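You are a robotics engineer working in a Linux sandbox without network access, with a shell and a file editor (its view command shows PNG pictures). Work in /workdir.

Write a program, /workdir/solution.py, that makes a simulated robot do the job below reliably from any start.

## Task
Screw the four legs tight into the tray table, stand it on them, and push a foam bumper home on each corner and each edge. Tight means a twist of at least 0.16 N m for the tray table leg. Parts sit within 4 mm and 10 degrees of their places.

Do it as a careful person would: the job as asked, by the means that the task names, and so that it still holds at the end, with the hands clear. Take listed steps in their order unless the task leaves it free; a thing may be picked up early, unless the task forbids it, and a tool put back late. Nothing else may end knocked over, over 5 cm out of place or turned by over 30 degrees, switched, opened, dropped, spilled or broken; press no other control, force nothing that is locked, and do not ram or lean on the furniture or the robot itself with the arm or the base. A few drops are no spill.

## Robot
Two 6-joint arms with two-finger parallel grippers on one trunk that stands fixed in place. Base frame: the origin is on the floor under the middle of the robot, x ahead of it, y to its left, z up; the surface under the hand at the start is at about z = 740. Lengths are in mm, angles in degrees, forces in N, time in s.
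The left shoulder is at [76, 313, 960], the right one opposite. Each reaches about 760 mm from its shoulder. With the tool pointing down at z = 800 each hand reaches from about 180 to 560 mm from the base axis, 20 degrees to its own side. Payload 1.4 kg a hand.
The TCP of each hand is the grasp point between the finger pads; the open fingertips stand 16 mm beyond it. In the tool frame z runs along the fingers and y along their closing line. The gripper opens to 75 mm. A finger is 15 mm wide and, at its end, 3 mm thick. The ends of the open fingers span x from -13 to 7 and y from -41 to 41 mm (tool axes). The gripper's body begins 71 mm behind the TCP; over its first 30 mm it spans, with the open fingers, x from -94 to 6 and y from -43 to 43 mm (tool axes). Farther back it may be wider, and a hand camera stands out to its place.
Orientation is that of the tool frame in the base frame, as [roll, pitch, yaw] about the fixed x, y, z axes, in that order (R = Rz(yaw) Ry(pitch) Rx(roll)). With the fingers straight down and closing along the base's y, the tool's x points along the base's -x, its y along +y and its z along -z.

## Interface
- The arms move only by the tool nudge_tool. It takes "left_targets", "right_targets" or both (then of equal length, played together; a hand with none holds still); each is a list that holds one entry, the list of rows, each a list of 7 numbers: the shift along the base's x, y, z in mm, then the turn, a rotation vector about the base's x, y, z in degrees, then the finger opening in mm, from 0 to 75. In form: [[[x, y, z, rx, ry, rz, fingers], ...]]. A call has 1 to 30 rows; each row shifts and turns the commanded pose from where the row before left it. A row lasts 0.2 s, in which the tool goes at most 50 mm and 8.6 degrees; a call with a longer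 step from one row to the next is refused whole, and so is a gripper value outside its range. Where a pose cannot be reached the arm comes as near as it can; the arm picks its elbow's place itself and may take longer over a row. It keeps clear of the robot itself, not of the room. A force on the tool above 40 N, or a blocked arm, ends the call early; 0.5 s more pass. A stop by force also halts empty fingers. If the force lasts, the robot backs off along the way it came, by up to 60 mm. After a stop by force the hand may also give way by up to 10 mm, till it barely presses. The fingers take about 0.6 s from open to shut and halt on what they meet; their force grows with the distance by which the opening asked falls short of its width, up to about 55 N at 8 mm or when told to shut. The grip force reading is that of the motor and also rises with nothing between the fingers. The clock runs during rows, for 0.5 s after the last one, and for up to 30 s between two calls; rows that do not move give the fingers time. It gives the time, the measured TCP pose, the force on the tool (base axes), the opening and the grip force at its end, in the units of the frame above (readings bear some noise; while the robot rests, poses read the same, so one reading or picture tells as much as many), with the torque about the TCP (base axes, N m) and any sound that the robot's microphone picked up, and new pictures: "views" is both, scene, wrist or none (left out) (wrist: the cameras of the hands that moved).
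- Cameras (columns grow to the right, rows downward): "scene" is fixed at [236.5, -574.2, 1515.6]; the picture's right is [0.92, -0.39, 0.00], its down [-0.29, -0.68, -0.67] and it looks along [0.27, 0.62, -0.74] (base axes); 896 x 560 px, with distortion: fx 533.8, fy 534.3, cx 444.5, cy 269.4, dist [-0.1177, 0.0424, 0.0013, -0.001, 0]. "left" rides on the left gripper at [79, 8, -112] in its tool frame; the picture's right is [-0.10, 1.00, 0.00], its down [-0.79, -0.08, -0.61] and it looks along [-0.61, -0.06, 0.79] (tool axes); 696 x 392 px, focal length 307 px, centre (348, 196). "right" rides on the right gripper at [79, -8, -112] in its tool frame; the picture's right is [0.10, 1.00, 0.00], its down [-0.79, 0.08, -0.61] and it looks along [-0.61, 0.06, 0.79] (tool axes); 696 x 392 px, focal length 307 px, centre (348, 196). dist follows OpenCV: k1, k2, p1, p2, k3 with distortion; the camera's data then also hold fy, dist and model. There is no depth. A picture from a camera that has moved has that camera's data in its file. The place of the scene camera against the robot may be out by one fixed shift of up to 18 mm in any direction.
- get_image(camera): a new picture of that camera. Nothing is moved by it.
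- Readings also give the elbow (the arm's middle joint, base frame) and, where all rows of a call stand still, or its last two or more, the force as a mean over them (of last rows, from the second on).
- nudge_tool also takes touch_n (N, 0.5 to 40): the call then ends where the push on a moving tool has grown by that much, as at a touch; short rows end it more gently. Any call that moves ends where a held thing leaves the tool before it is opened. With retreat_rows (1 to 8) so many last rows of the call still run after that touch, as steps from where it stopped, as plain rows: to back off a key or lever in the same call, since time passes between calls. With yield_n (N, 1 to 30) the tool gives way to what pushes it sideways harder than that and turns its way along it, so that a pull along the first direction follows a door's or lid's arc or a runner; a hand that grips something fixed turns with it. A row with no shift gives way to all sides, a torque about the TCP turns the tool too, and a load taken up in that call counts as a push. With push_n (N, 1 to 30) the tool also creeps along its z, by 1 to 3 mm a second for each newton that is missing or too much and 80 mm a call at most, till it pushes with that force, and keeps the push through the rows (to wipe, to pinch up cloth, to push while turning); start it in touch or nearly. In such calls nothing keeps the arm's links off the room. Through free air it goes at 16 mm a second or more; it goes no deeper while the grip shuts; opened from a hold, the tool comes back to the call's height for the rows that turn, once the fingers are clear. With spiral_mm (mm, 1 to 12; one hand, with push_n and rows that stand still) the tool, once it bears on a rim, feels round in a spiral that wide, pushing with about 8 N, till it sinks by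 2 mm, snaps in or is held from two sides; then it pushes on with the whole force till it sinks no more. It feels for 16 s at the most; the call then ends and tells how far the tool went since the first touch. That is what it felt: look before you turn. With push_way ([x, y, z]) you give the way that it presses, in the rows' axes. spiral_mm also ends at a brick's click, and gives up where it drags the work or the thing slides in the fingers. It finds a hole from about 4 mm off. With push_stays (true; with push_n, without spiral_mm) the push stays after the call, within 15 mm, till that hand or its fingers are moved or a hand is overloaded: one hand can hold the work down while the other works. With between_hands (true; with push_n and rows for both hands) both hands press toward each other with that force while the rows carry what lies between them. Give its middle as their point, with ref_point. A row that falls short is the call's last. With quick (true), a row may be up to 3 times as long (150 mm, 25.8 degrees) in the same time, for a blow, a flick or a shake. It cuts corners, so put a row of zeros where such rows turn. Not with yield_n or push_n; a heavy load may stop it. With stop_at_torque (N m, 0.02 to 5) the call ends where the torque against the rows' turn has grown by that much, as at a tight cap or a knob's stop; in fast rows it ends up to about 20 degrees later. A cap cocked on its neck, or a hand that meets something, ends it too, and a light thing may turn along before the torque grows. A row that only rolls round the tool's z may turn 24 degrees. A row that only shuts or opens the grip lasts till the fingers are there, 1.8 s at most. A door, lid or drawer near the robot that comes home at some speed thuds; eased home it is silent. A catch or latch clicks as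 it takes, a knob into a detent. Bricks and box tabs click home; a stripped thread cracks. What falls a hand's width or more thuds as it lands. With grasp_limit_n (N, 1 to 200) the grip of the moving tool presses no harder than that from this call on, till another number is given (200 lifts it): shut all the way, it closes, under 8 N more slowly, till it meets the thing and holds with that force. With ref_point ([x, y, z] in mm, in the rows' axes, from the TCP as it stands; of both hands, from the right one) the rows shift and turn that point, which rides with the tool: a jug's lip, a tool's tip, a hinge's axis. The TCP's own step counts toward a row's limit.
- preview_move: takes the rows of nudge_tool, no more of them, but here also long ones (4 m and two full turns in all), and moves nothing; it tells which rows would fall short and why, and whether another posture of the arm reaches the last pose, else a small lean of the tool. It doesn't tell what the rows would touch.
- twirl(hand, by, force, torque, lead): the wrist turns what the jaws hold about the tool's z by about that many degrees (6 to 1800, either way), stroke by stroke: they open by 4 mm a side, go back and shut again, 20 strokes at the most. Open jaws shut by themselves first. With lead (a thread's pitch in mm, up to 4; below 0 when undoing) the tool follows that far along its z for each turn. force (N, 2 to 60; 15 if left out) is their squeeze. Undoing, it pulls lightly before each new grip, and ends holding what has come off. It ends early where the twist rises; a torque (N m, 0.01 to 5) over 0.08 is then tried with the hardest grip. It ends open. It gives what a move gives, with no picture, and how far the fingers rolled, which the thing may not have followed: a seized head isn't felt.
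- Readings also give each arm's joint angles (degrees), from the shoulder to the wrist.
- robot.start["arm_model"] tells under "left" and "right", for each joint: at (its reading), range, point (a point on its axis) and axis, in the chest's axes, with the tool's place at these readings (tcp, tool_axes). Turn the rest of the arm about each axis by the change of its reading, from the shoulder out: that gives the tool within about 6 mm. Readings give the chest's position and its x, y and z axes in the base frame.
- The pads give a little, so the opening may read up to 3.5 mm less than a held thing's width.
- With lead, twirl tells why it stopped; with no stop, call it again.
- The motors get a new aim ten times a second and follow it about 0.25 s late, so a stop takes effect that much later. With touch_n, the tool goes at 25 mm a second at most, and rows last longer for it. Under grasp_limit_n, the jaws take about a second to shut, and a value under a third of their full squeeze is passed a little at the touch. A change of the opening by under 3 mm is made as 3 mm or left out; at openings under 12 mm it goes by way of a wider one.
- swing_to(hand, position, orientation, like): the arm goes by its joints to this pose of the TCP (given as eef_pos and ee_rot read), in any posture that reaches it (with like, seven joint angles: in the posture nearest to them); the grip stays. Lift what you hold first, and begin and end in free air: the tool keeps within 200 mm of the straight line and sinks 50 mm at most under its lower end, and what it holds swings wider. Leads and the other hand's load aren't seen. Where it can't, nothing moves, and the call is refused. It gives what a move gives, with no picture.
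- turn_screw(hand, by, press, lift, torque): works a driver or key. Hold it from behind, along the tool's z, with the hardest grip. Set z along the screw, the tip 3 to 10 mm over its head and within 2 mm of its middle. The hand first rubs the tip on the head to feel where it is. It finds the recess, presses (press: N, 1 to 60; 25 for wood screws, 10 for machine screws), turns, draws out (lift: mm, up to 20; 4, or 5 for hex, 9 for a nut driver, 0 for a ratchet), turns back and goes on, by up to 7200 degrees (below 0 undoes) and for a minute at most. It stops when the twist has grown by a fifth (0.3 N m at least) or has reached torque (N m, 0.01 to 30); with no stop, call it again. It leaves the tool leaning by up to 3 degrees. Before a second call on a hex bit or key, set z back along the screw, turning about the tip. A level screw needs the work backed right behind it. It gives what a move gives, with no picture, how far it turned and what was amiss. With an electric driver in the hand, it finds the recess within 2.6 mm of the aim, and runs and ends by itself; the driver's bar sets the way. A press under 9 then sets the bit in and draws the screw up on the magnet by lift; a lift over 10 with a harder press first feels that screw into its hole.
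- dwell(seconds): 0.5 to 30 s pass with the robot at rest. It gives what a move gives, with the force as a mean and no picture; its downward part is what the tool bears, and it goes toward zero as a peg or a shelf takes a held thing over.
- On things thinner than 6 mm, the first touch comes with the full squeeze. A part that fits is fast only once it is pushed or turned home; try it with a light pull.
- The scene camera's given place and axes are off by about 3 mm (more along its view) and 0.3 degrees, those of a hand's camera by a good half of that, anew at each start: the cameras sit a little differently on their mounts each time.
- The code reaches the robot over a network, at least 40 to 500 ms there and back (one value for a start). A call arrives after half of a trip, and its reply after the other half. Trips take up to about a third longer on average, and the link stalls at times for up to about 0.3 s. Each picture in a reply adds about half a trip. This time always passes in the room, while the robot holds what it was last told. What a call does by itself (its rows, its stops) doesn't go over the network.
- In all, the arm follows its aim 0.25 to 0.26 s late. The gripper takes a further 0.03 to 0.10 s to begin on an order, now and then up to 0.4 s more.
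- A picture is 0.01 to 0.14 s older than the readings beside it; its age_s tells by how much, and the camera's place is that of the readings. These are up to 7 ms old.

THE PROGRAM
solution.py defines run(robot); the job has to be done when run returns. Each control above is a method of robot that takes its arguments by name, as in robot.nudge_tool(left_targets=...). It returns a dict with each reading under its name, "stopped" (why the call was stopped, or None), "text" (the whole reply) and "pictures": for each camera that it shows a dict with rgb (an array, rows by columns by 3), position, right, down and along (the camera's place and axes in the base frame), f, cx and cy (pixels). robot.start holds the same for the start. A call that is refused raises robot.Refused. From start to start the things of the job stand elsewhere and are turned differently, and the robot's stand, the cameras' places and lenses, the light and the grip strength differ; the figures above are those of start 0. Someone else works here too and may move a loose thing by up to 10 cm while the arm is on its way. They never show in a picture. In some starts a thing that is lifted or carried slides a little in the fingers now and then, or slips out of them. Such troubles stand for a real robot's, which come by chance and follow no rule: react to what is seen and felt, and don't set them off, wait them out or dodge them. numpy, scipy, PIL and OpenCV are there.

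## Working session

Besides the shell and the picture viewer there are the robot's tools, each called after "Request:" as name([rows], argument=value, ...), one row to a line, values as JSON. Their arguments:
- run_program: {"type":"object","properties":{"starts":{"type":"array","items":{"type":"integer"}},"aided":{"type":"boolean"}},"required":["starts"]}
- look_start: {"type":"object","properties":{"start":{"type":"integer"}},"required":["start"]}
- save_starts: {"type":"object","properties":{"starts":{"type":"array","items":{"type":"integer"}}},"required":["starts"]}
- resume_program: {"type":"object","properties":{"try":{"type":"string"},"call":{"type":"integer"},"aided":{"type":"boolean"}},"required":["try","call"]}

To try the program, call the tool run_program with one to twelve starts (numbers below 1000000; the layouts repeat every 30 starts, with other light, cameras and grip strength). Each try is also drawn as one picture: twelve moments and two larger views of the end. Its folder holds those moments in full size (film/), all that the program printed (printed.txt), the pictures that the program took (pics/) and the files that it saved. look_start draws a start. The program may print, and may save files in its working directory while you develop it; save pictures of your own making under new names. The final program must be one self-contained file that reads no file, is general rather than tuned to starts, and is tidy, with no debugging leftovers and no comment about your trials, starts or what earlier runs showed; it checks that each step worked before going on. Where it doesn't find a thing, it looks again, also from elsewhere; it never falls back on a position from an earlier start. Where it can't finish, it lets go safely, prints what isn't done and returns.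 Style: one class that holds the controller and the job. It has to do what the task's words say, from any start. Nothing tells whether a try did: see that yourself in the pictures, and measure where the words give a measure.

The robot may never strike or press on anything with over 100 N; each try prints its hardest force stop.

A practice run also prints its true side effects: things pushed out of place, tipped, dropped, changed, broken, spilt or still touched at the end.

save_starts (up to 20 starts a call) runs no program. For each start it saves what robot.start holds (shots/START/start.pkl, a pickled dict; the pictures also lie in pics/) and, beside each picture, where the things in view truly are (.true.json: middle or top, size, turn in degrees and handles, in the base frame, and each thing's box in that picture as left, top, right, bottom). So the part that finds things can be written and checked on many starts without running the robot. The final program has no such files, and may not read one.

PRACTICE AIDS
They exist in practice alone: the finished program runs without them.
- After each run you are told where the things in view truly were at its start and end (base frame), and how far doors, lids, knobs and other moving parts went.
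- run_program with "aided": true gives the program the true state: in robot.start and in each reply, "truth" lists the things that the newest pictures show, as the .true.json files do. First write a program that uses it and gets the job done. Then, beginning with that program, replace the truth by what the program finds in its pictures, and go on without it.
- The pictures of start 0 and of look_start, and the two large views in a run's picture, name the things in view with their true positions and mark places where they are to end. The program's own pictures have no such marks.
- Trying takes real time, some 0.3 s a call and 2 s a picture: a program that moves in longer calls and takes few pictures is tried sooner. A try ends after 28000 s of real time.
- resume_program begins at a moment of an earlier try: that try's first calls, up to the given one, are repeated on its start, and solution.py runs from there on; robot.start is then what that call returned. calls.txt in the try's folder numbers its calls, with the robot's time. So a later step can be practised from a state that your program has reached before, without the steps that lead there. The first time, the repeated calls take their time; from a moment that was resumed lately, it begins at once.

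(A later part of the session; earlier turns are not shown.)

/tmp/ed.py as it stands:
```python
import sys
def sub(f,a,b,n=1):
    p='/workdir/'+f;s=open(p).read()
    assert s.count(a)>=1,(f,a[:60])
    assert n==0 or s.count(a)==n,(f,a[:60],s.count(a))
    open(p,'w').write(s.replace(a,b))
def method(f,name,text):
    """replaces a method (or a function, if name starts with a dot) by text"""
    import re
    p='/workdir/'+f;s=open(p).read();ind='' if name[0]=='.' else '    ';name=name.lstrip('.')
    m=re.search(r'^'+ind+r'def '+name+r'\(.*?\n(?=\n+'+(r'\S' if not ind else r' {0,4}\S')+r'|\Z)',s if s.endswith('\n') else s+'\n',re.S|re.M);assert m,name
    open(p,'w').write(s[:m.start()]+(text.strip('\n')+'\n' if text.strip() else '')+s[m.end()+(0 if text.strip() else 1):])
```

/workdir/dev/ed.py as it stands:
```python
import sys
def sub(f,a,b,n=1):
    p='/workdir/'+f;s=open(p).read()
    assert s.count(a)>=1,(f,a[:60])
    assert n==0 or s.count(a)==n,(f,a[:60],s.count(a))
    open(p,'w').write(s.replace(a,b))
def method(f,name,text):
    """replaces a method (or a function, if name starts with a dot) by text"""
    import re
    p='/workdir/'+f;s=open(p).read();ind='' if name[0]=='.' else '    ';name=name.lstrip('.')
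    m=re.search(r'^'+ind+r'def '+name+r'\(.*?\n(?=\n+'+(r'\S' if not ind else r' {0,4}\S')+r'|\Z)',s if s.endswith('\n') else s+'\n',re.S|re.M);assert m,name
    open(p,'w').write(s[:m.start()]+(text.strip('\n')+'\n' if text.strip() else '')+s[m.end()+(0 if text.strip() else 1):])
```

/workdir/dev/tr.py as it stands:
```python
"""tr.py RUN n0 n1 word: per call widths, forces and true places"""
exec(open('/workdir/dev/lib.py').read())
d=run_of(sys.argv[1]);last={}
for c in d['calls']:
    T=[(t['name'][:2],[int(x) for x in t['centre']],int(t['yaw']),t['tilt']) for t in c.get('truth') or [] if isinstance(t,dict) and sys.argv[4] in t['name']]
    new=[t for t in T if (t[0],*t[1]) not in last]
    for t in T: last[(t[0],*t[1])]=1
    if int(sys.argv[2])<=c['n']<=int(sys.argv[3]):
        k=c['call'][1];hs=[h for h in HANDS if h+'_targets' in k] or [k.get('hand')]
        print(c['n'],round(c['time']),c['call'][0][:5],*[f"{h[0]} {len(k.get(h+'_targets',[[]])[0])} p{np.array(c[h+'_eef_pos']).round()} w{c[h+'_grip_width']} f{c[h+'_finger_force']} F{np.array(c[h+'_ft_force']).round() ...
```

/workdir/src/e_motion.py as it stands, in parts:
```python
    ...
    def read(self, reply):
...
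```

View /workdir/runs/042_start22/film.png

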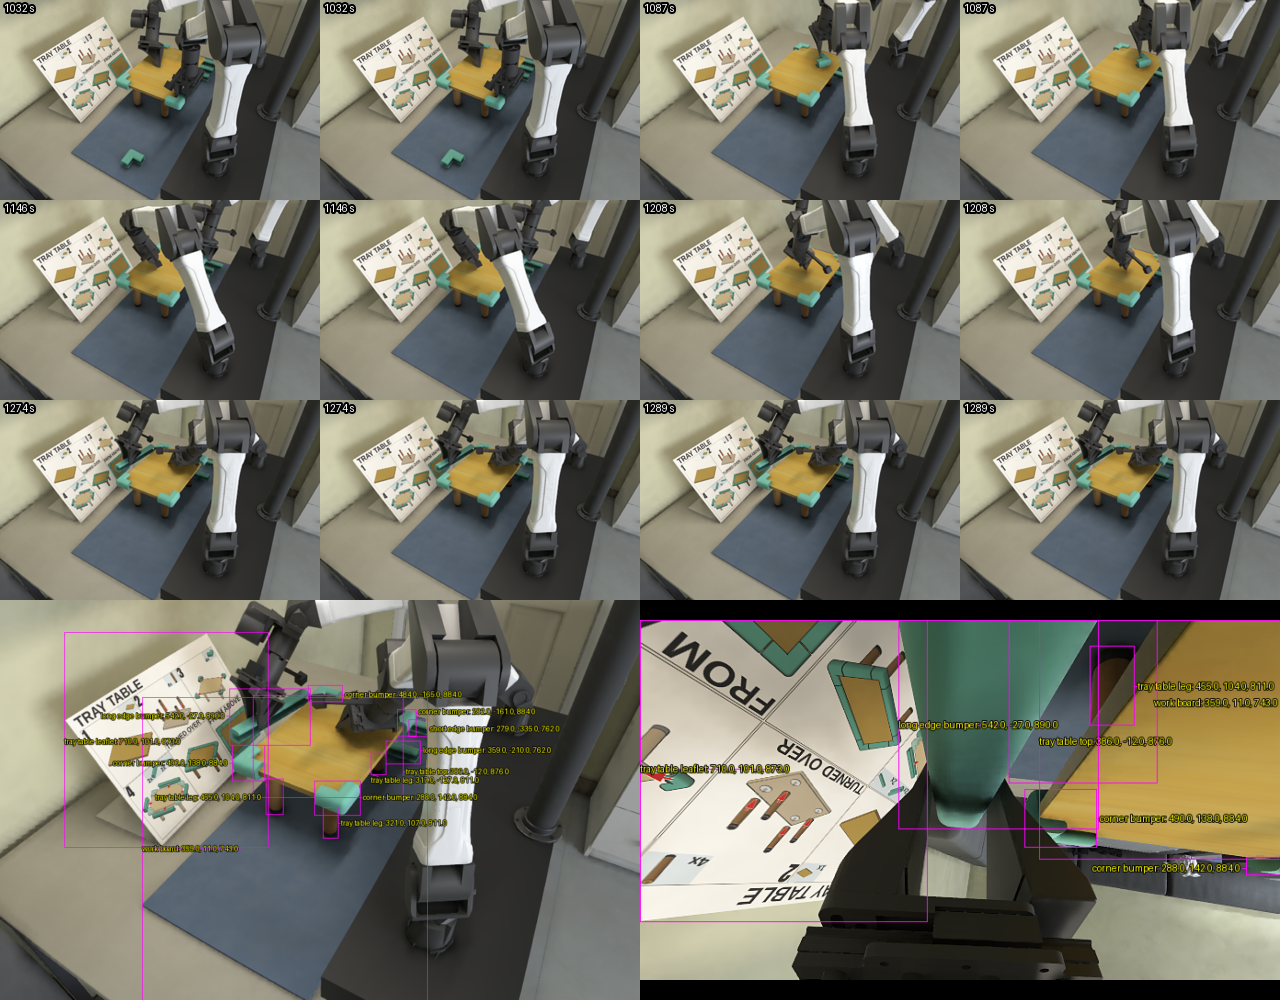

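```bash
cd /workdir; cat dev/harness.py; ls runs/042_start22 runs/042_start22/pics | head -60; cat dev/ov.py
```

```text
# ---- development harness
import pickle as _pickle, time as _time, traceback as _tb, signal as _signal, base64 as _b64, zlib as _zlib
np.set_printoptions(precision=1, suppress=True, linewidth=200)
_LOG = open('log.txt', 'w')
def L(*a):
    print(f'[{_REC.n} {_REC.t:.0f}]', *a, file=_LOG, flush=True)
class _Rec:
    def __init__(s, robot, n=0):
        s.r = robot; s.n = n; s.t = 0; s.Refused = robot.Refused; s.start = robot.start; s.calls = []; s.truth = None; s.t0 = _time.time()
    def __getattr__(s, name):
        def call(**k):
            if s.n > MAX_CALLS or _time.time() - s.t0 > MAX_WALL: raise SystemExit('too long')
            try: d = getattr(s.r, name)(**k)
            except s.Refused as e:
                L('REFUSED', name, e); raise
            s.n += 1; s.t = d.get('time', s.t)
            if d.get('pictures'): s.truth = d.get('truth')
            e = {a: b for a, b in d.items() if a != 'pictures'}; e['n'] = s.n; e['call'] = (name, k)
            e['pictures'] = {c: {a: b for a, b in p.items() if a != 'rgb'} for c, p in d.get('pictures', {}).items()}
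            s.calls.append(e)
            if d.get('stopped'): L('STOPPED', d['stopped'])
            for line in d.get('text', '').split('\n'):
                if any(w in line.lower() for w in ('sound', 'heard', 'click', 'thud', 'crack')): L('SOUND', line)
            return d
        return call
def _state(a):
    return dict(cov=a.cov, arms={h: dict(vars(x)) for h, x in a.arms.items()}, things={n: dict(vars(x)) for n, x in a.things.items()},
                extra={k: v for k, v in vars(a).items() if k not in ('cov', 'arms', 'things', 'robot', 'views', 'reply', 'trace', 'marks')})
def _load(a, st):
    a.cov = st['cov']; a.arms = {h: SimpleNamespace(**x) for h, x in st['arms'].items()}
    a.things = {n: SimpleNamespace(**x) for n, x in st['things'].items()}; a.done = set(); a.pushes, a.levels_needed, a.snaps = dict.fromkeys(BUMPERS, 0), dict.fromkeys(SEATS, 0), 0; vars(a).update(st['extra'])
def _short(n): return n[0] + n[1] + n[-1]
_NAMES = {'tray': 'tray table top', 'leg': 'tray table leg', 'corner bumper': 'corner bumper', 'long bumper': 'long edge bumper', 'short bumper': 'short edge bumper'}
def _centre(kind, M):
    return carry(M, np.array([{'tray': (0, 0, 8), 'leg': (0, 0, 0), 'corner bumper': (12.9, 12.9, 0)}.get(kind, (0, 4, 0))], float))[0]
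class Dev(Assembler):
    def __init__(s, robot):
        super().__init__(robot); s.trace = []; s.marks = {}
    def errs(s, names=None):
        out = {}
        if not _REC.truth: return out
        for n in names or s.things:
            k = s.things[n].kind; T = [t for t in _REC.truth if t['name'] == _NAMES.get(k)]
            if T:
                B = [t for t in _REC.truth if 'board' in t['name']]; c = _centre(k, s.place(n))
                if B: b = s.place('board'); c = carry(inverse(b), c[None])[0] + [*B[0]['centre'][:2], 746]
                t = min(T, key=lambda t: length(c - t['centre'])); out[_short(n)] = (c - t['centre'], t['yaw'], t['tilt'])
        return out
    def absorb(s, view):
        H = s.place(view.hand); sup = super().absorb(view); d = difference(s.place(view.hand), H)
        L('  look', view.hand, 'innov', round(length(d[:3]), 1), round(length(d[3:]), 2), ' '.join(f'{_short(n)}:{x.pixels:.0f}/{x.share:.2f}/{x.worst:.2f}' + '!' * s.things[n].lost for n, x in sup.items() if x.pixels > 30 and (x.worst < .6 or s.things[n].parent in HANDS)),
          *[f'{k}{e}' for k, e in s.errs([n for n in sup if s.things[n].parent in HANDS] or ['board']).items()])
        st = _state(s); st.pop('cov'); s.trace.append((_REC.n, view.hand, _pickle.dumps(st)))
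        return sup
    def search(s, name, views, *a, **k):
        r = super().search(name, views, *a, **k)
        L('  search', name, r, *([s.place(name)[:3, 3], s.place(name)[:3, 2].round(1), heading(s.place(name)[:3, 0]).round(0)] if r else [])); return r
    def note(s, name, score, ev, sup):
        L('    cand', name, round(float(score), 2), round(ev), s.place(name)[:3, 3], s.place(name)[:3, 2], s.place(name)[:3, 1], ' '.join(f'{x.pixels:.0f}/{x.share:.2f}' for x in sup))
    def settle(s, hand, *a, **k):
        n = _REC.n; r = super().settle(hand, *a, **k); L('  settle', hand, round(r, 2), 'calls', _REC.n - n); return r
    def grip(s, hand, opening, **k):
        r = super().grip(hand, opening, **k); L('  grip', hand, round(opening, 1), '->', r, s.reply[hand + '_finger_force']); return r
    def plan_move(s, name, *a, **k):
        r = super().plan_move(name, *a, **k)
        L('  plan', name, *([r.hand, round(r.cost, 1), 'slant', round(np.arccos(-r.grasp[2, 2]) / RAD), 'at', r.grasp[:3, 3], 'to', r.target[:3, 3], r.target[:3, 2]] if r else [None])); return r
    def twist_felt(s, hand):
        r = super().twist_felt(hand); L('  twist', r, 'lag', s.arms[hand].lag, s.truth_near(s.place(hand)[:3, 3])); return r
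    def bore(s, name, index):
        r = super().bore(name, index); L('  bore', r, s.truth_near(s.place(name)[:3, 3])); return r
    def truth_near(s, p, word='leg'):
        T = [t for t in getattr(s, 'reply', {}).get('truth') or [] if isinstance(t, dict) and word in t['name']]
        return min([(t['centre'], t['yaw'], t['tilt']) for t in T], key=lambda t: length(p - t[0])) if T else ''
    def mark(s, tag):
        L('MARK', tag); s.marks[_REC.n] = _pickle.dumps(_state(s))
    def show(s, tag, hand):
        d = s.reply; arm = s.arms[hand]
        L(tag, hand, 'p', s.place(hand)[:3, 3], 'q', arm.joints, 'lag', arm.lag, 'F', d[hand + '_ft_force'], d[hand + '_ft_torque'], 'w', arm.width)
def _traced(name):
    def method(s, *a, **k):
        s.mark(name + ' ' + ' '.join(str(x) for x in a if isinstance(x, (str, int)))); t = _time.process_time()
        try: return getattr(Assembler, name)(s, *a, **k)
        except RuntimeError as e:
            L('FAILED', name, e); raise
    setattr(Dev, name, method)
for _n in ('find','stand_up','set_on_stud','screw_in','tighten','shift_tray','drag','pick_up','set_down','turn_over','tip_onto_edge','tip_onto_feet','rake','fit_bumper','push_home','spin_table','recover'):
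    if hasattr(Assembler, _n): _traced(_n)
MAX_CALLS, MAX_WALL, RESUME = 4000, 3600, None
def run(robot):
    global _REC
    def stop(*a): raise SystemExit('watchdog')
    try: _signal.signal(_signal.SIGVTALRM, stop); _signal.setitimer(_signal.ITIMER_VIRTUAL, 2400, 5)
    except Exception: pass
    _REC = _Rec(robot, RESUME[0] if RESUME else 0)
    if RESUME:
        a = Dev.__new__(Dev); a.robot = _REC; a.views = []; a.trace = []; a.marks = {}; _load(a, _pickle.loads(_zlib.decompress(_b64.b64decode(RESUME[1]))))
    else: a = Dev(_REC)
    try: main(a)
    except BaseException:
        L(_tb.format_exc()); print(_tb.format_exc()[-700:])
    a.mark('end')
    _pickle.dump(dict(calls=_REC.calls, trace=a.trace, marks=a.marks, start={k: v for k, v in robot.start.items()}), open('trace.pkl', 'wb'))
    print('calls', _REC.n, 'time', _REC.t, 'cpu', round(_time.process_time()), 'wall', round(_time.time() - _REC.t0))
def _pf(s, names, index):
    r = Assembler.plan_fitting(s, names, index); seat = s.seat_frame(s.things[names[0]].kind, index)
    L('  fitting', index, seat[:2, 3], *([r.name, r.hand, round(r.cost, 1), 'at', r.entry.grasp[:3, 3], r.entry.grasp[:3, 2], 'q', s.joints_for(r.hand, seat @ r.entry.poses[-1] @ r.entry.grasp).round(), 'hold', (s.place('tray') @ r.hold)[:3, 3].round()] if r else [None])); return r
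Dev.plan_fitting = _pf
def _pp(s, name, index, pose, *a):
    r = Assembler.plan_push(s, name, index, pose, *a)
    if not a or not r: L('  pushing', name, index, *([r.hand, round(r.cost, 1), 'at', r.touch[:3, 3], r.touch[:3, 2], 'slant', round(r.slant, 2), 'q', s.joints_for(r.hand, s.seat_frame(s.things[name].kind, index) @ r.touch).round(), 'hold', (s.place('tray') @ r.hold)[:3, 3].round()] if r else [None]))
    return r
Dev.plan_push = _pp
runs/042_start22:
calls.txt
film
film.png
log.txt
pics
printed.txt
solution.py
trace.pkl

runs/042_start22/pics:
432_right.json
432_right.png
438_left.json
438_left.png
442_left.json
442_left.png
448_right.json
448_right.png
454_right.json
454_right.png
457_right.json
457_right.png
468_right.json
468_right.png
470_right.json
470_right.png
473_right.json
473_right.png
476_right.json
476_right.png
479_right.json
479_right.png
481_right.json
481_right.png
"""ov.py RUN n1 n2 ... [s=scale] [c=x0,y0,x1,y1] [k=columns]"""
exec(open('/workdir/dev/lib.py').read())
r=sys.argv[1];d=with_pics(r,run_of(r));opt=dict(x.split('=') for x in sys.argv[2:] if '=' in x);ims=[];sc=int(opt.get('s',1))
for n in [int(x) for x in sys.argv[2:] if '=' not in x]:
    for m,h,st in d['trace']:
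        if m!=n: continue
        st=pickle.loads(st);st['cov']=None;a=Dev.__new__(Dev);_load(a,st);p=[c for c in d['calls'] if c['n']==n][0]['pictures'][h];p['rgb']=rgb_of(p)
        im=overlay(a,a.view_of(h,p),p['rgb'],sc) if 'raw' not in opt else cv2.resize(p['rgb'][...,::-1],None,fx=sc,fy=sc,interpolation=cv2.INTER_CUBIC)
        if 'c' in opt: x0,y0,x1,y1=[int(v)*sc for v in opt['c'].split(',')];im=im[y0:y1,x0:x1].copy()
        cv2.putText(im,f'{n}{h[0]}',(5,20),0,.7,(255,255,255),2);ims.append(im)
k=int(opt.get('k',2));ims+=[0*ims[0]]*(-len(ims)%k)
cv2.imwrite('pics/o.png',np.vstack([np.hstack(ims[i:i+k]) for i in range(0,len(ims),k)]))
```

```bash
cd /workdir; python3 dev/ov.py 042_start22 400 402 405 407 410 412 k=2
```

```text
(no output)
```

View /workdir/pics/o.png

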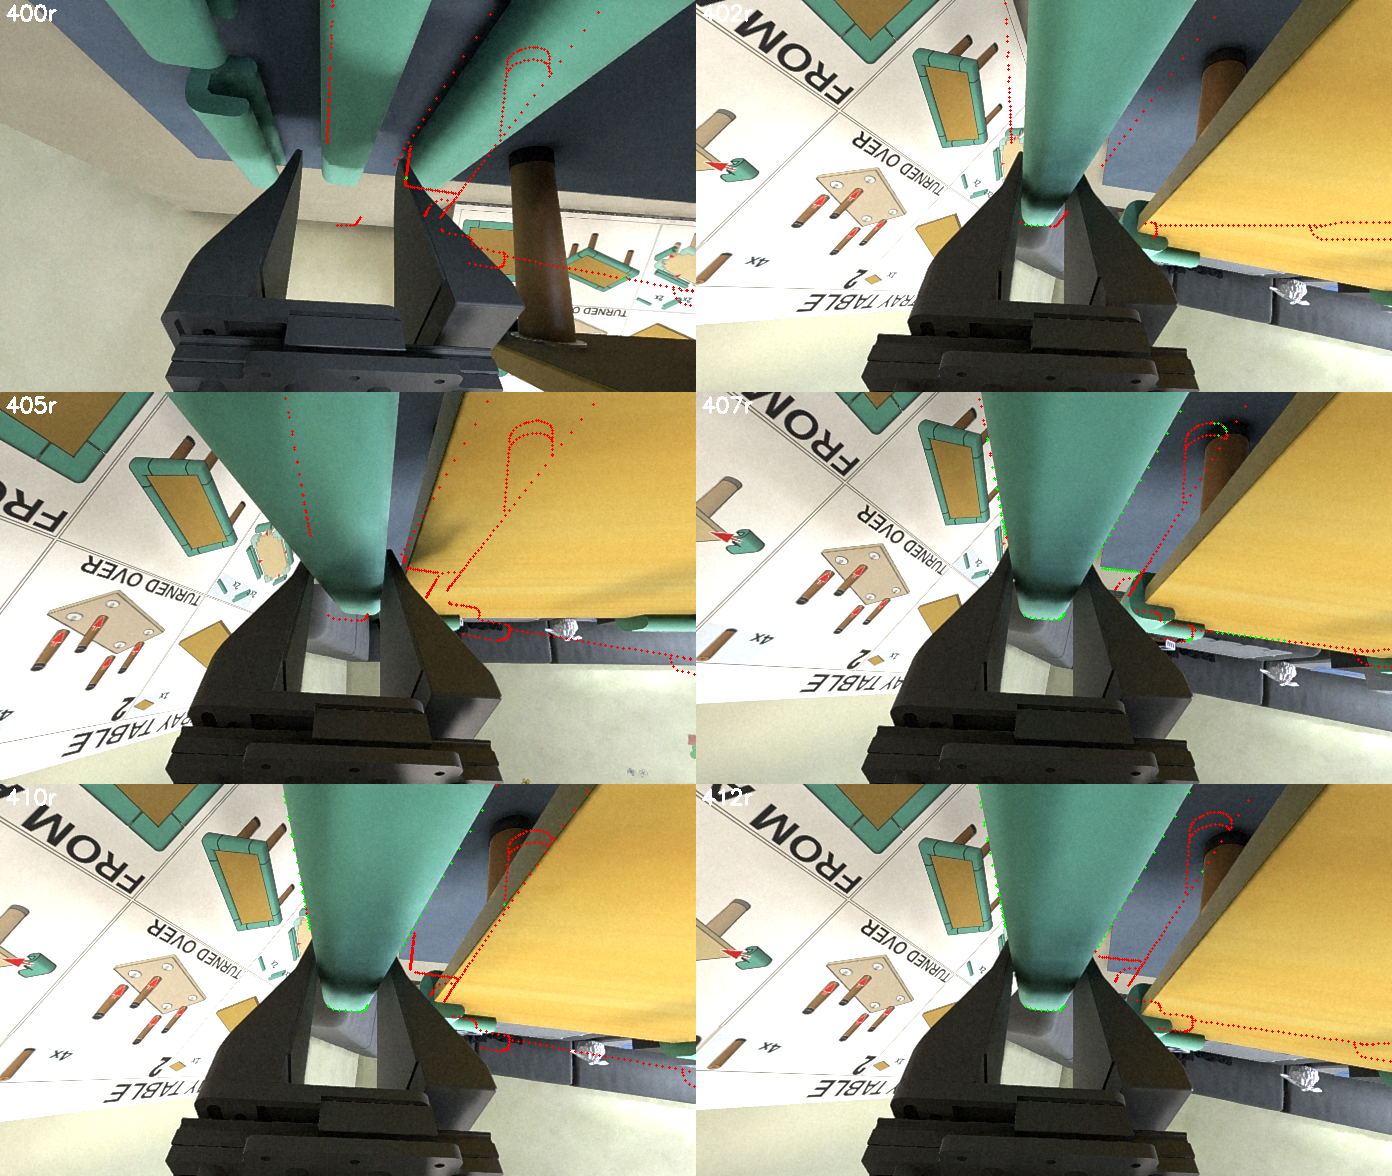

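```bash
cd /workdir; cat dev/lib.py | head -50
```

```text
import sys,pickle,json,time,glob,os
os.chdir('/tmp')
src=''.join(open(f).read() for f in sorted(glob.glob('/workdir/src/[a-y]_*.py')))+open('/workdir/dev/harness.py').read()
exec(src)
os.chdir('/workdir')
def L(*a): 
    if VERB: print(*a)
VERB=False
def run_of(r): return pickle.load(open(f'/workdir/runs/{r}/trace.pkl','rb'))
def with_pics(r,d):
    files=sorted(glob.glob(f'/workdir/runs/{r}/pics/*_*.png'))
    byhand={h:[f for f in files if f.endswith(h+'.png') and not os.path.basename(f).startswith('000')] for h in HANDS+('scene',)}
    for c in d['calls']:
        for h,p in c['pictures'].items():
            if byhand[h]: p['file']=byhand[h].pop(0)
    return d
def rgb_of(p): return cv2.imread(p['file'])[...,::-1].copy()
class Replay:
    class Refused(Exception): pass
    def __init__(s,r):
        s.d=with_pics(r,run_of(r));s.start=s.d['start'];s.i=0
    def __getattr__(s,name):
        def call(**k):
            c=dict(s.d['calls'][s.i]);s.i+=1
            assert c['call'][0]==name
            c['pictures']={h:dict(p,rgb=rgb_of(p)) for h,p in c['pictures'].items()}
            return c
        return call
def state_at(d,n,pick=None):
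    a=Dev.__new__(Dev);a.views=[];a.trace=[];a.marks={};_load(a,pickle.loads(d['marks'][n]));return a
def all_truth(d,upto=10**9):
    T={}
    for c in [d['start']]+[c for c in d['calls'] if c['n']<=upto]:
        for t in c.get('truth') or []: T[t['name'],tuple(np.round(np.array(t['centre'])/8))]=t
    return list(T.values())
def compare(a,T):
    B=[t for t in T if 'board' in t['name']][0];b=a.place('board');Bt=shift(*B['centre'][:2],746)@spin(2,wrapped(B['yaw']+90,180));out=[]
    for n in PARTS+['leaflet']:
        if n not in a.things or a.things[n].lost: out.append(f'{_short(n)}:MISSING');continue
        k=a.things[n].kind;M=Bt@inverse(b)@a.place(n);c=_centre(k,M)
        if k=='leaflet': c=M[:3,3]+[0,0,133]
        TT=[t for t in T if t['name']==_NAMES.get(k,'tray table leaflet')]
        if not TT: continue
        t=min(TT,key=lambda t:length(c-t['centre']));e=c-t['centre']
        if k=='leg':
            tilt=np.degrees(np.arccos(M[2,2]));ang=wrapped(heading(M[:3,2])-t['yaw']+90) if 10<t['tilt']<170 else 0
            out.append(f"{_short(n)}:{e[0]:.0f},{e[1]:.0f},{e[2]:.0f}/{tilt-t['tilt']:.0f}")
        elif k in('long bumper','short bumper'):
            if length(e)>2.5 or M[1,1]<.99: out.append(f"{_short(n)}:{e.round(0)} slot {M[:3,1].round(1)}")
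        elif length(e)>(2.5 if k!='leaflet' else 12): out.append(f"{_short(n)}:{e.round(0)}")
```

```bash
cd /workdir; python3 - <<'E'
exec(open('/workdir/dev/ed.py').read())
sub('dev/lib.py',"""    for c in d['calls']:
        for h,p in c['pictures'].items():
            if byhand[h]: p['file']=byhand[h].pop(0)""","""    for c in d['calls'][::-1]:
        for h,p in c['pictures'].items():
            if byhand[h]: p['file']=byhand[h].pop()""")
sub('dev/lib.py',"files=sorted(glob.glob(f'/workdir/runs/{r}/pics/*_*.png'))","files=sorted(glob.glob(f'/workdir/runs/{r}/pics/*_*.png'),key=lambda f:int(os.path.basename(f).split('_')[0]))")
E
python3 dev/ov.py 042_start22 400 402 405 407 410 412 k=2; python3 dev/tr.py 042_start22 399 407 long | head -30
```

```text
399 1252 nudge r 3 p[552.  26. 900.] w21.2 f7.5 F[5. 3. 1.]  ('lo', [546, -23, 886], 77, 81)
400 1254 nudge r 1 p[552.  27. 900.] w21.2 f7.9 F[5. 3. 0.] 
401 1260 nudge r 27 p[521.  31. 894.] w32.4 f15.4 F[-0. -2. -2.]  ('lo', [526, -20, 885], 89, 94)
402 1261 nudge r 1 p[521.  31. 894.] w32.4 f15.4 F[-0. -2. -2.] 
403 1265 nudge r 14 p[558.  27. 912.] w29.9 f10.2 F[4. 3. 1.]  ('lo', [553, -23, 897], 81, 83)
404 1266 nudge r 1 p[558.  27. 913.] w29.5 f43.1 F[ 4.  2. -1.] 45
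405 1268 nudge r 1 p[558.  27. 913.] w29.5 f41.9 F[4. 2. 0.] 
406 1274 nudge r 26 p[544.  25. 901.] w29.5 f42.7 F[ 3. -4. -1.]  ('lo', [543, -26, 889], 80, 86)
407 1275 nudge r 1 p[544.  25. 901.] w29.5 f42.7 F[ 4. -3. -0.] 
```

View /workdir/pics/o.png

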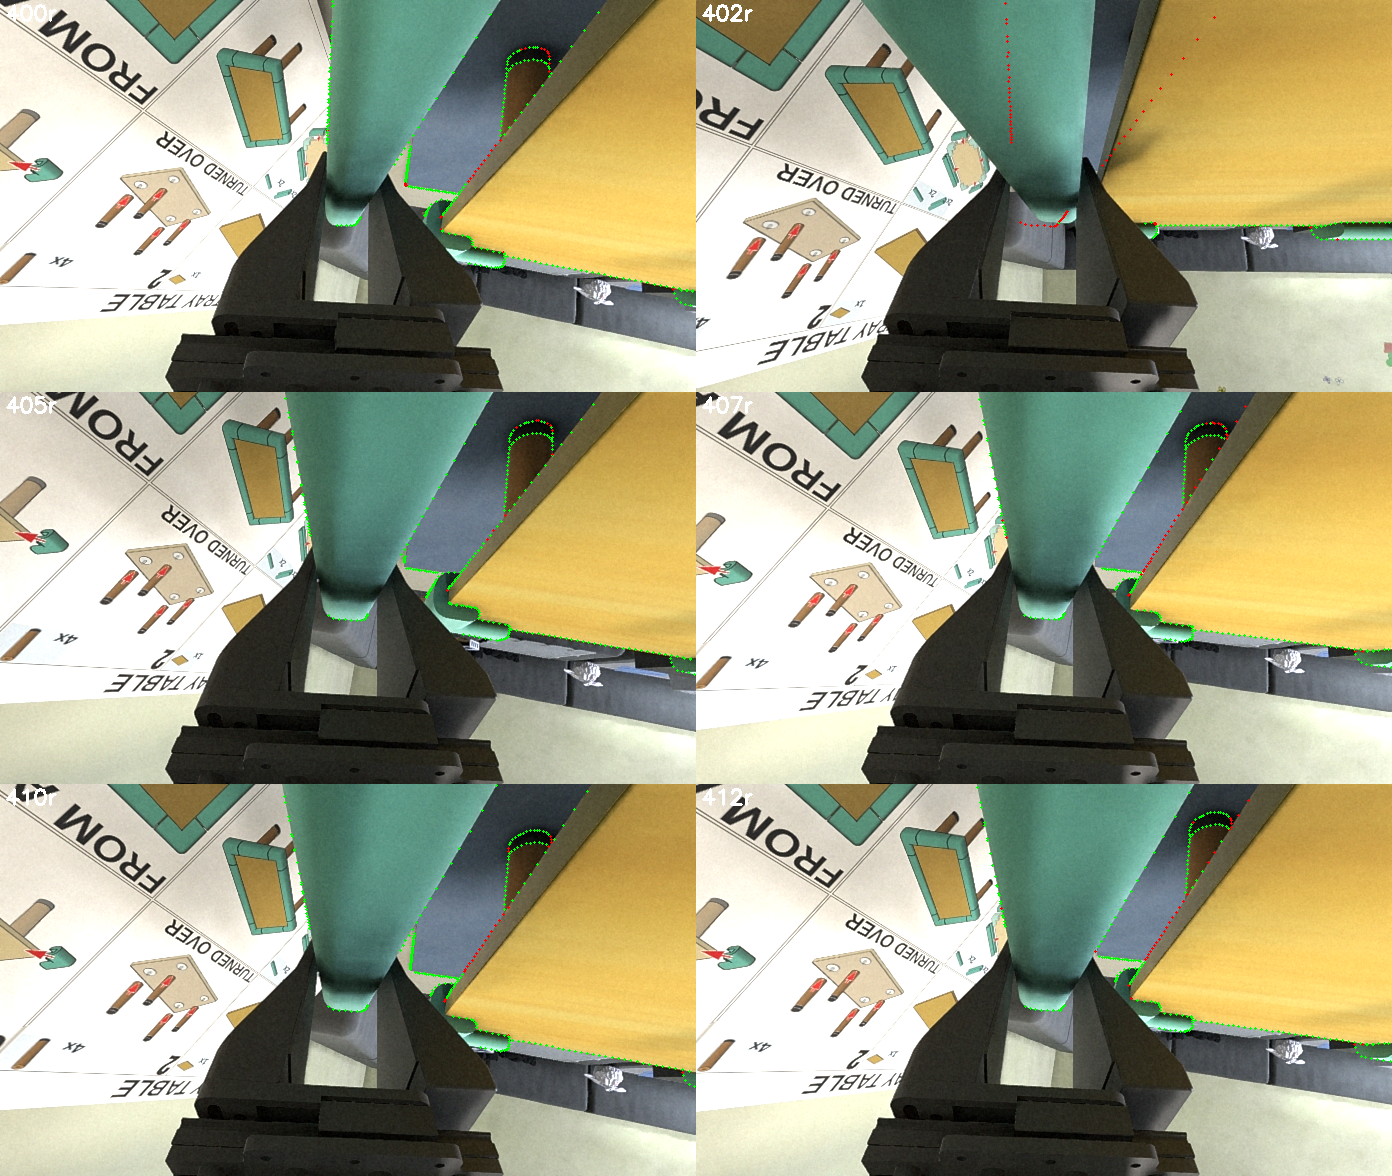

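```bash
cd /workdir; for r in 036 037 038 039 040 041; do echo == $r; grep -hE " off |grip " runs/${r}_start22/log.txt | cut -c1-150; done
```

```text
== 036
[253 823]   grip left 0 -> 25.6 11.9
[261 846]   grip left 0 -> 27.7 33.7
[262 848]    off [-26.3 -29.4  10.5  -7.8  -0.1   1.7] 27.7 ([519.0, 168.0, 894.0], 136.0, 84) ([391.0, -13.0, 876.0], -90.0, 180) tip 7.2962558594890
[264 855]    off [-21.1  -7.4   0.5  -0.3   0.6   0.7] 27.7 ([515.0, 145.0, 884.0], 134.0, 92) ([391.0, -13.0, 876.0], -90.0, 180) tip 6.7147264981016
[267 861]   grip left 0 -> 27.7 31.9
[268 862]    off [-25.7 -38.6   6.  -11.4  -0.6  -0.2] 27.7 ([519.0, 178.0, 888.0], 133.0, 83) ([391.0, -13.0, 876.0], -90.0, 180) tip 6.2090743445302
[270 869]    off [-23.2  -9.2  -0.8   0.5  -0.4   0. ] 27.7 ([516.0, 147.0, 884.0], 133.0, 92) ([391.0, -13.0, 876.0], -90.0, 180) tip 6.8767705283354
[272 874]   grip left 0 -> 27.7 32.2
[273 875]    off [-24.5 -29.5   6.5  -7.7  -0.7  -0. ] 27.7 ([517.0, 168.0, 890.0], 134.0, 85) ([391.0, -13.0, 876.0], -90.0, 180) tip 6.8130884477248
[275 882]    off [-22.5  -5.6  -0.7   0.7   0.   -0.3] 27.4 ([515.0, 144.0, 884.0], 133.0, 91) ([391.0, -13.0, 876.0], -90.0, 180) tip 7.2297186029344
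== 037
[253 824]   grip left 0 -> 23.8 11.2
[261 847]   grip left 0 -> 27.0 33.7
[262 848]    off [-26.  -29.4  11.3  -8.   -0.2   1.3] 27.0 ([519.0, 168.0, 895.0], 136.0, 84) ([391.0, -13.0, 876.0], -90.0, 180) tip 9.3015750614831
[264 855]    off [-21.7  -7.3  -0.3   0.1  -0.1   0.7] 27.0 ([515.0, 145.0, 884.0], 134.0, 92) ([391.0, -13.0, 876.0], -90.0, 180) tip 9.1977753220788
== 038
[280 897]   grip right 0 -> 24.5 12.3
== 039
[280 898]   grip right 0 -> 0.0 43.1
== 040
[252 824]   grip right 0 -> 27.0 6.4
[259 848]   grip right 0 -> 28.8 42.0
[260 850]    off [-24.6 -29.5   0.2   2.4  10.9   1.5] 28.8 ([520.0, -198.0, 887.0], 44.0, 84) ([391.0, -13.0, 876.0], -90.0, 180)
[262 857]    off [  3.2 -25.9  -0.2  -0.6  -0.4  -0.1] 28.8 ([519.0, -164.0, 884.0], 45.0, 91) ([391.0, -13.0, 876.0], -90.0, 180)
[276 898]   grip left 0 -> 25.6 7.7
[283 918]   grip left 0 -> 15.8 34.7
[284 919]    off [-29.8 -31.    6.6  -0.3   8.6   0.5] 15.8 ([523.0, 180.0, 891.0], 134.0, 83) ([388.0, -13.0, 876.0], -91.0, 180)
[286 926]    off [ 38.5 -33.5  -9.1  -1.4  -9.2  -0.8] 15.8 ([455.0, 184.0, 879.0], 133.0, 95) ([389.0, -13.0, 876.0], -91.0, 180)
[288 932]   grip left 0 -> 15.8 34.8
[289 933]    off [-26.1 -27.7   1.6  -0.1   8.   -0.1] 15.8 ([520.0, 177.0, 885.0], 133.0, 83) ([389.0, -13.0, 876.0], -91.0, 180)
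[291 941]    off [ 37.9 -33.4  -9.3  -1.3  -9.3  -1.1] 15.8 ([456.0, 184.0, 878.0], 132.0, 95) ([389.0, -13.0, 876.0], -91.0, 180)
[293 946]   grip left 0 -> 29.2 56.3
[294 948]    off [-27.4 -26.8   3.2  -0.3   9.    0. ] 29.2 ([521.0, 165.0, 887.0], 134.0, 84) ([389.0, -13.0, 876.0], -91.0, 180)
[296 955]    off [  1.3 -30.5  -0.8  -0.7  -0.6  -0.1] 29.2 ([492.0, 169.0, 884.0], 134.0, 91) ([389.0, -12.0, 876.0], -91.0, 180)
[311 993]   grip left 0 -> 25.2 13.1
[319 1021]   grip left 0 -> 29.2 43.8
[320 1022]    off [-26.5 -26.8   9.7  -1.4   9.8  -0.1] 29.2 ([262.0, 169.0, 893.0], -136.0, 82) ([388.0, -13.0, 876.0], -91.0, 180)
[322 1030]    off [  2.5 -30.   -2.1  -1.   -1.3  -0.1] 29.2 ([259.0, 140.0, 884.0], -135.0, 91) ([388.0, -13.0, 876.0], -91.0, 180)
== 041
[336 1067]   grip left 0 -> 26.6 16.2
[347 1102]   grip right 0 -> 26.6 5.4
[354 1119]   grip right 0 -> 29.2 43.7
[355 1120]    off [-22.8 -29.6   7.3  -9.2   1.1  -0.6] 29.2 ([258.0, -194.0, 890.0], -46.0, 83) ([388.0, -13.0, 876.0], -91.0, 180)
[357 1128]    off [-28.4   0.7  -1.8   1.3   1.    0.9] 29.2 ([251.0, -162.0, 884.0], -46.0, 91) ([388.0, -12.0, 876.0], -91.0, 180)
```

```bash
cd /workdir; cat dev/tr.py; python3 - <<'E'
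import json,glob
f=sorted(glob.glob('/workdir/shots/22/**/*.true.json',recursive=True))
print(f)
for t in json.load(open(f[0])) if isinstance(json.load(open(f[0])),list) else json.load(open(f[0])).get('things',[]):
    print(t)
E
```

```text
"""tr.py RUN n0 n1 word: per call widths, forces and true places"""
exec(open('/workdir/dev/lib.py').read())
d=run_of(sys.argv[1]);last={}
for c in d['calls']:
    T=[(t['name'][:2],[int(x) for x in t['centre']],int(t['yaw']),t['tilt']) for t in c.get('truth') or [] if isinstance(t,dict) and sys.argv[4] in t['name']]
    new=[t for t in T if (t[0],*t[1]) not in last]
    for t in T: last[(t[0],*t[1])]=1
    if int(sys.argv[2])<=c['n']<=int(sys.argv[3]):
        k=c['call'][1];hs=[h for h in HANDS if h+'_targets' in k] or [k.get('hand')]
        print(c['n'],round(c['time']),c['call'][0][:5],*[f"{h[0]} {len(k.get(h+'_targets',[[]])[0])} p{np.array(c[h+'_eef_pos']).round()} w{c[h+'_grip_width']} f{c[h+'_finger_force']} F{np.array(c[h+'_ft_force']).round()}" for h in hs],k.get('grasp_limit_n',''),*new)
['/workdir/shots/22/pics/000_left.true.json', '/workdir/shots/22/pics/000_right.true.json', '/workdir/shots/22/pics/000_scene.true.json']
{'name': 'tray table top', 'centre': [360.0, 10.0, 760.0], 'size': [330.0, 230.0, 28.0], 'yaw': -90.0, 'tilt': 0, 'foot_top_z': [746.0, 774.0], 'box': [12, 0, 385, 236]}
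{'name': 'tray table leg', 'centre': [498.0, 287.0, 761.0], 'size': [32.0, 32.0, 130.0], 'yaw': 95.0, 'tilt': 91, 'foot_top_z': [741.0, 782.0], 'box': [453, 166, 484, 200]}
{'name': 'tray table leg', 'centre': [468.0, 377.0, 761.0], 'size': [32.0, 32.0, 130.0], 'yaw': -96.0, 'tilt': 91, 'foot_top_z': [742.0, 781.0], 'box': [519, 133, 580, 235]}
{'name': 'tray table leg', 'centre': [446.0, 215.0, 811.0], 'size': [32.0, 32.0, 130.0], 'yaw': 16.0, 'tilt': 0, 'foot_top_z': [746.0, 876.0], 'box': [402, 169, 435, 261]}
{'name': 'tray table leg', 'centre': [507.0, 191.0, 762.0], 'size': [32.0, 32.0, 130.0], 'yaw': -177.0, 'tilt': 91, 'foot_top_z': [740.0, 784.0], 'box': [349, 214, 423, 245]}
{'name': 'corner bumper', 'centre': [321.0, 244.0, 762.0], 'size': [85.0, 33.0, 60.0], 'yaw': 45.0, 'tilt': 90, 'foot_top_z': [746.0, 779.0], 'box': [422, 34, 492, 105]}
{'name': 'corner bumper', 'centre': [321.0, 344.0, 762.0], 'size': [85.0, 33.0, 60.0], 'yaw': 45.0, 'tilt': 90, 'foot_top_z': [746.0, 779.0], 'box': [519, 21, 599, 93]}
{'name': 'corner bumper', 'centre': [231.0, 244.0, 762.0], 'size': [85.0, 33.0, 60.0], 'yaw': 45.0, 'tilt': 90, 'foot_top_z': [746.0, 779.0]}
{'name': 'corner bumper', 'centre': [231.0, 344.0, 762.0], 'size': [85.0, 33.0, 60.0], 'yaw': 45.0, 'tilt': 90, 'foot_top_z': [746.0, 779.0]}
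{'name': 'long edge bumper', 'centre': [360.0, -211.0, 762.0], 'size': [226.0, 33.0, 30.0], 'yaw': 0.0, 'tilt': 92, 'foot_top_z': [745.0, 779.0], 'box': [0, 84, 107, 252]}
{'name': 'short edge bumper', 'centre': [280.0, -336.0, 762.0], 'size': [126.0, 33.0, 30.0], 'yaw': 0.0, 'tilt': 92, 'foot_top_z': [745.0, 779.0]}
{'name': 'long edge bumper', 'centre': [360.0, -273.0, 762.0], 'size': [226.0, 33.0, 30.0], 'yaw': 0.0, 'tilt': 92, 'foot_top_z': [745.0, 779.0], 'box': [0, 166, 62, 257]}
{'name': 'short edge bumper', 'centre': [440.0, -336.0, 762.0], 'size': [126.0, 33.0, 30.0], 'yaw': 0.0, 'tilt': 92, 'foot_top_z': [745.0, 779.0], 'box': [0, 229, 31, 279]}
{'name': 'work board', 'centre': [360.0, 10.0, 743.0], 'size': [840.0, 350.0, 6.0], 'yaw': -90.0, 'tilt': 0, 'foot_top_z': [740.0, 746.0], 'box': [0, 0, 643, 281]}
{'name': 'tray table leaflet', 'centre': [710.0, 101.0, 873.0], 'size': [420.0, 193.0, 265.0], 'yaw': -87.0, 'tilt': 0, 'foot_top_z': [740.0, 1005.0], 'box': [269, 265, 440, 344]}
```

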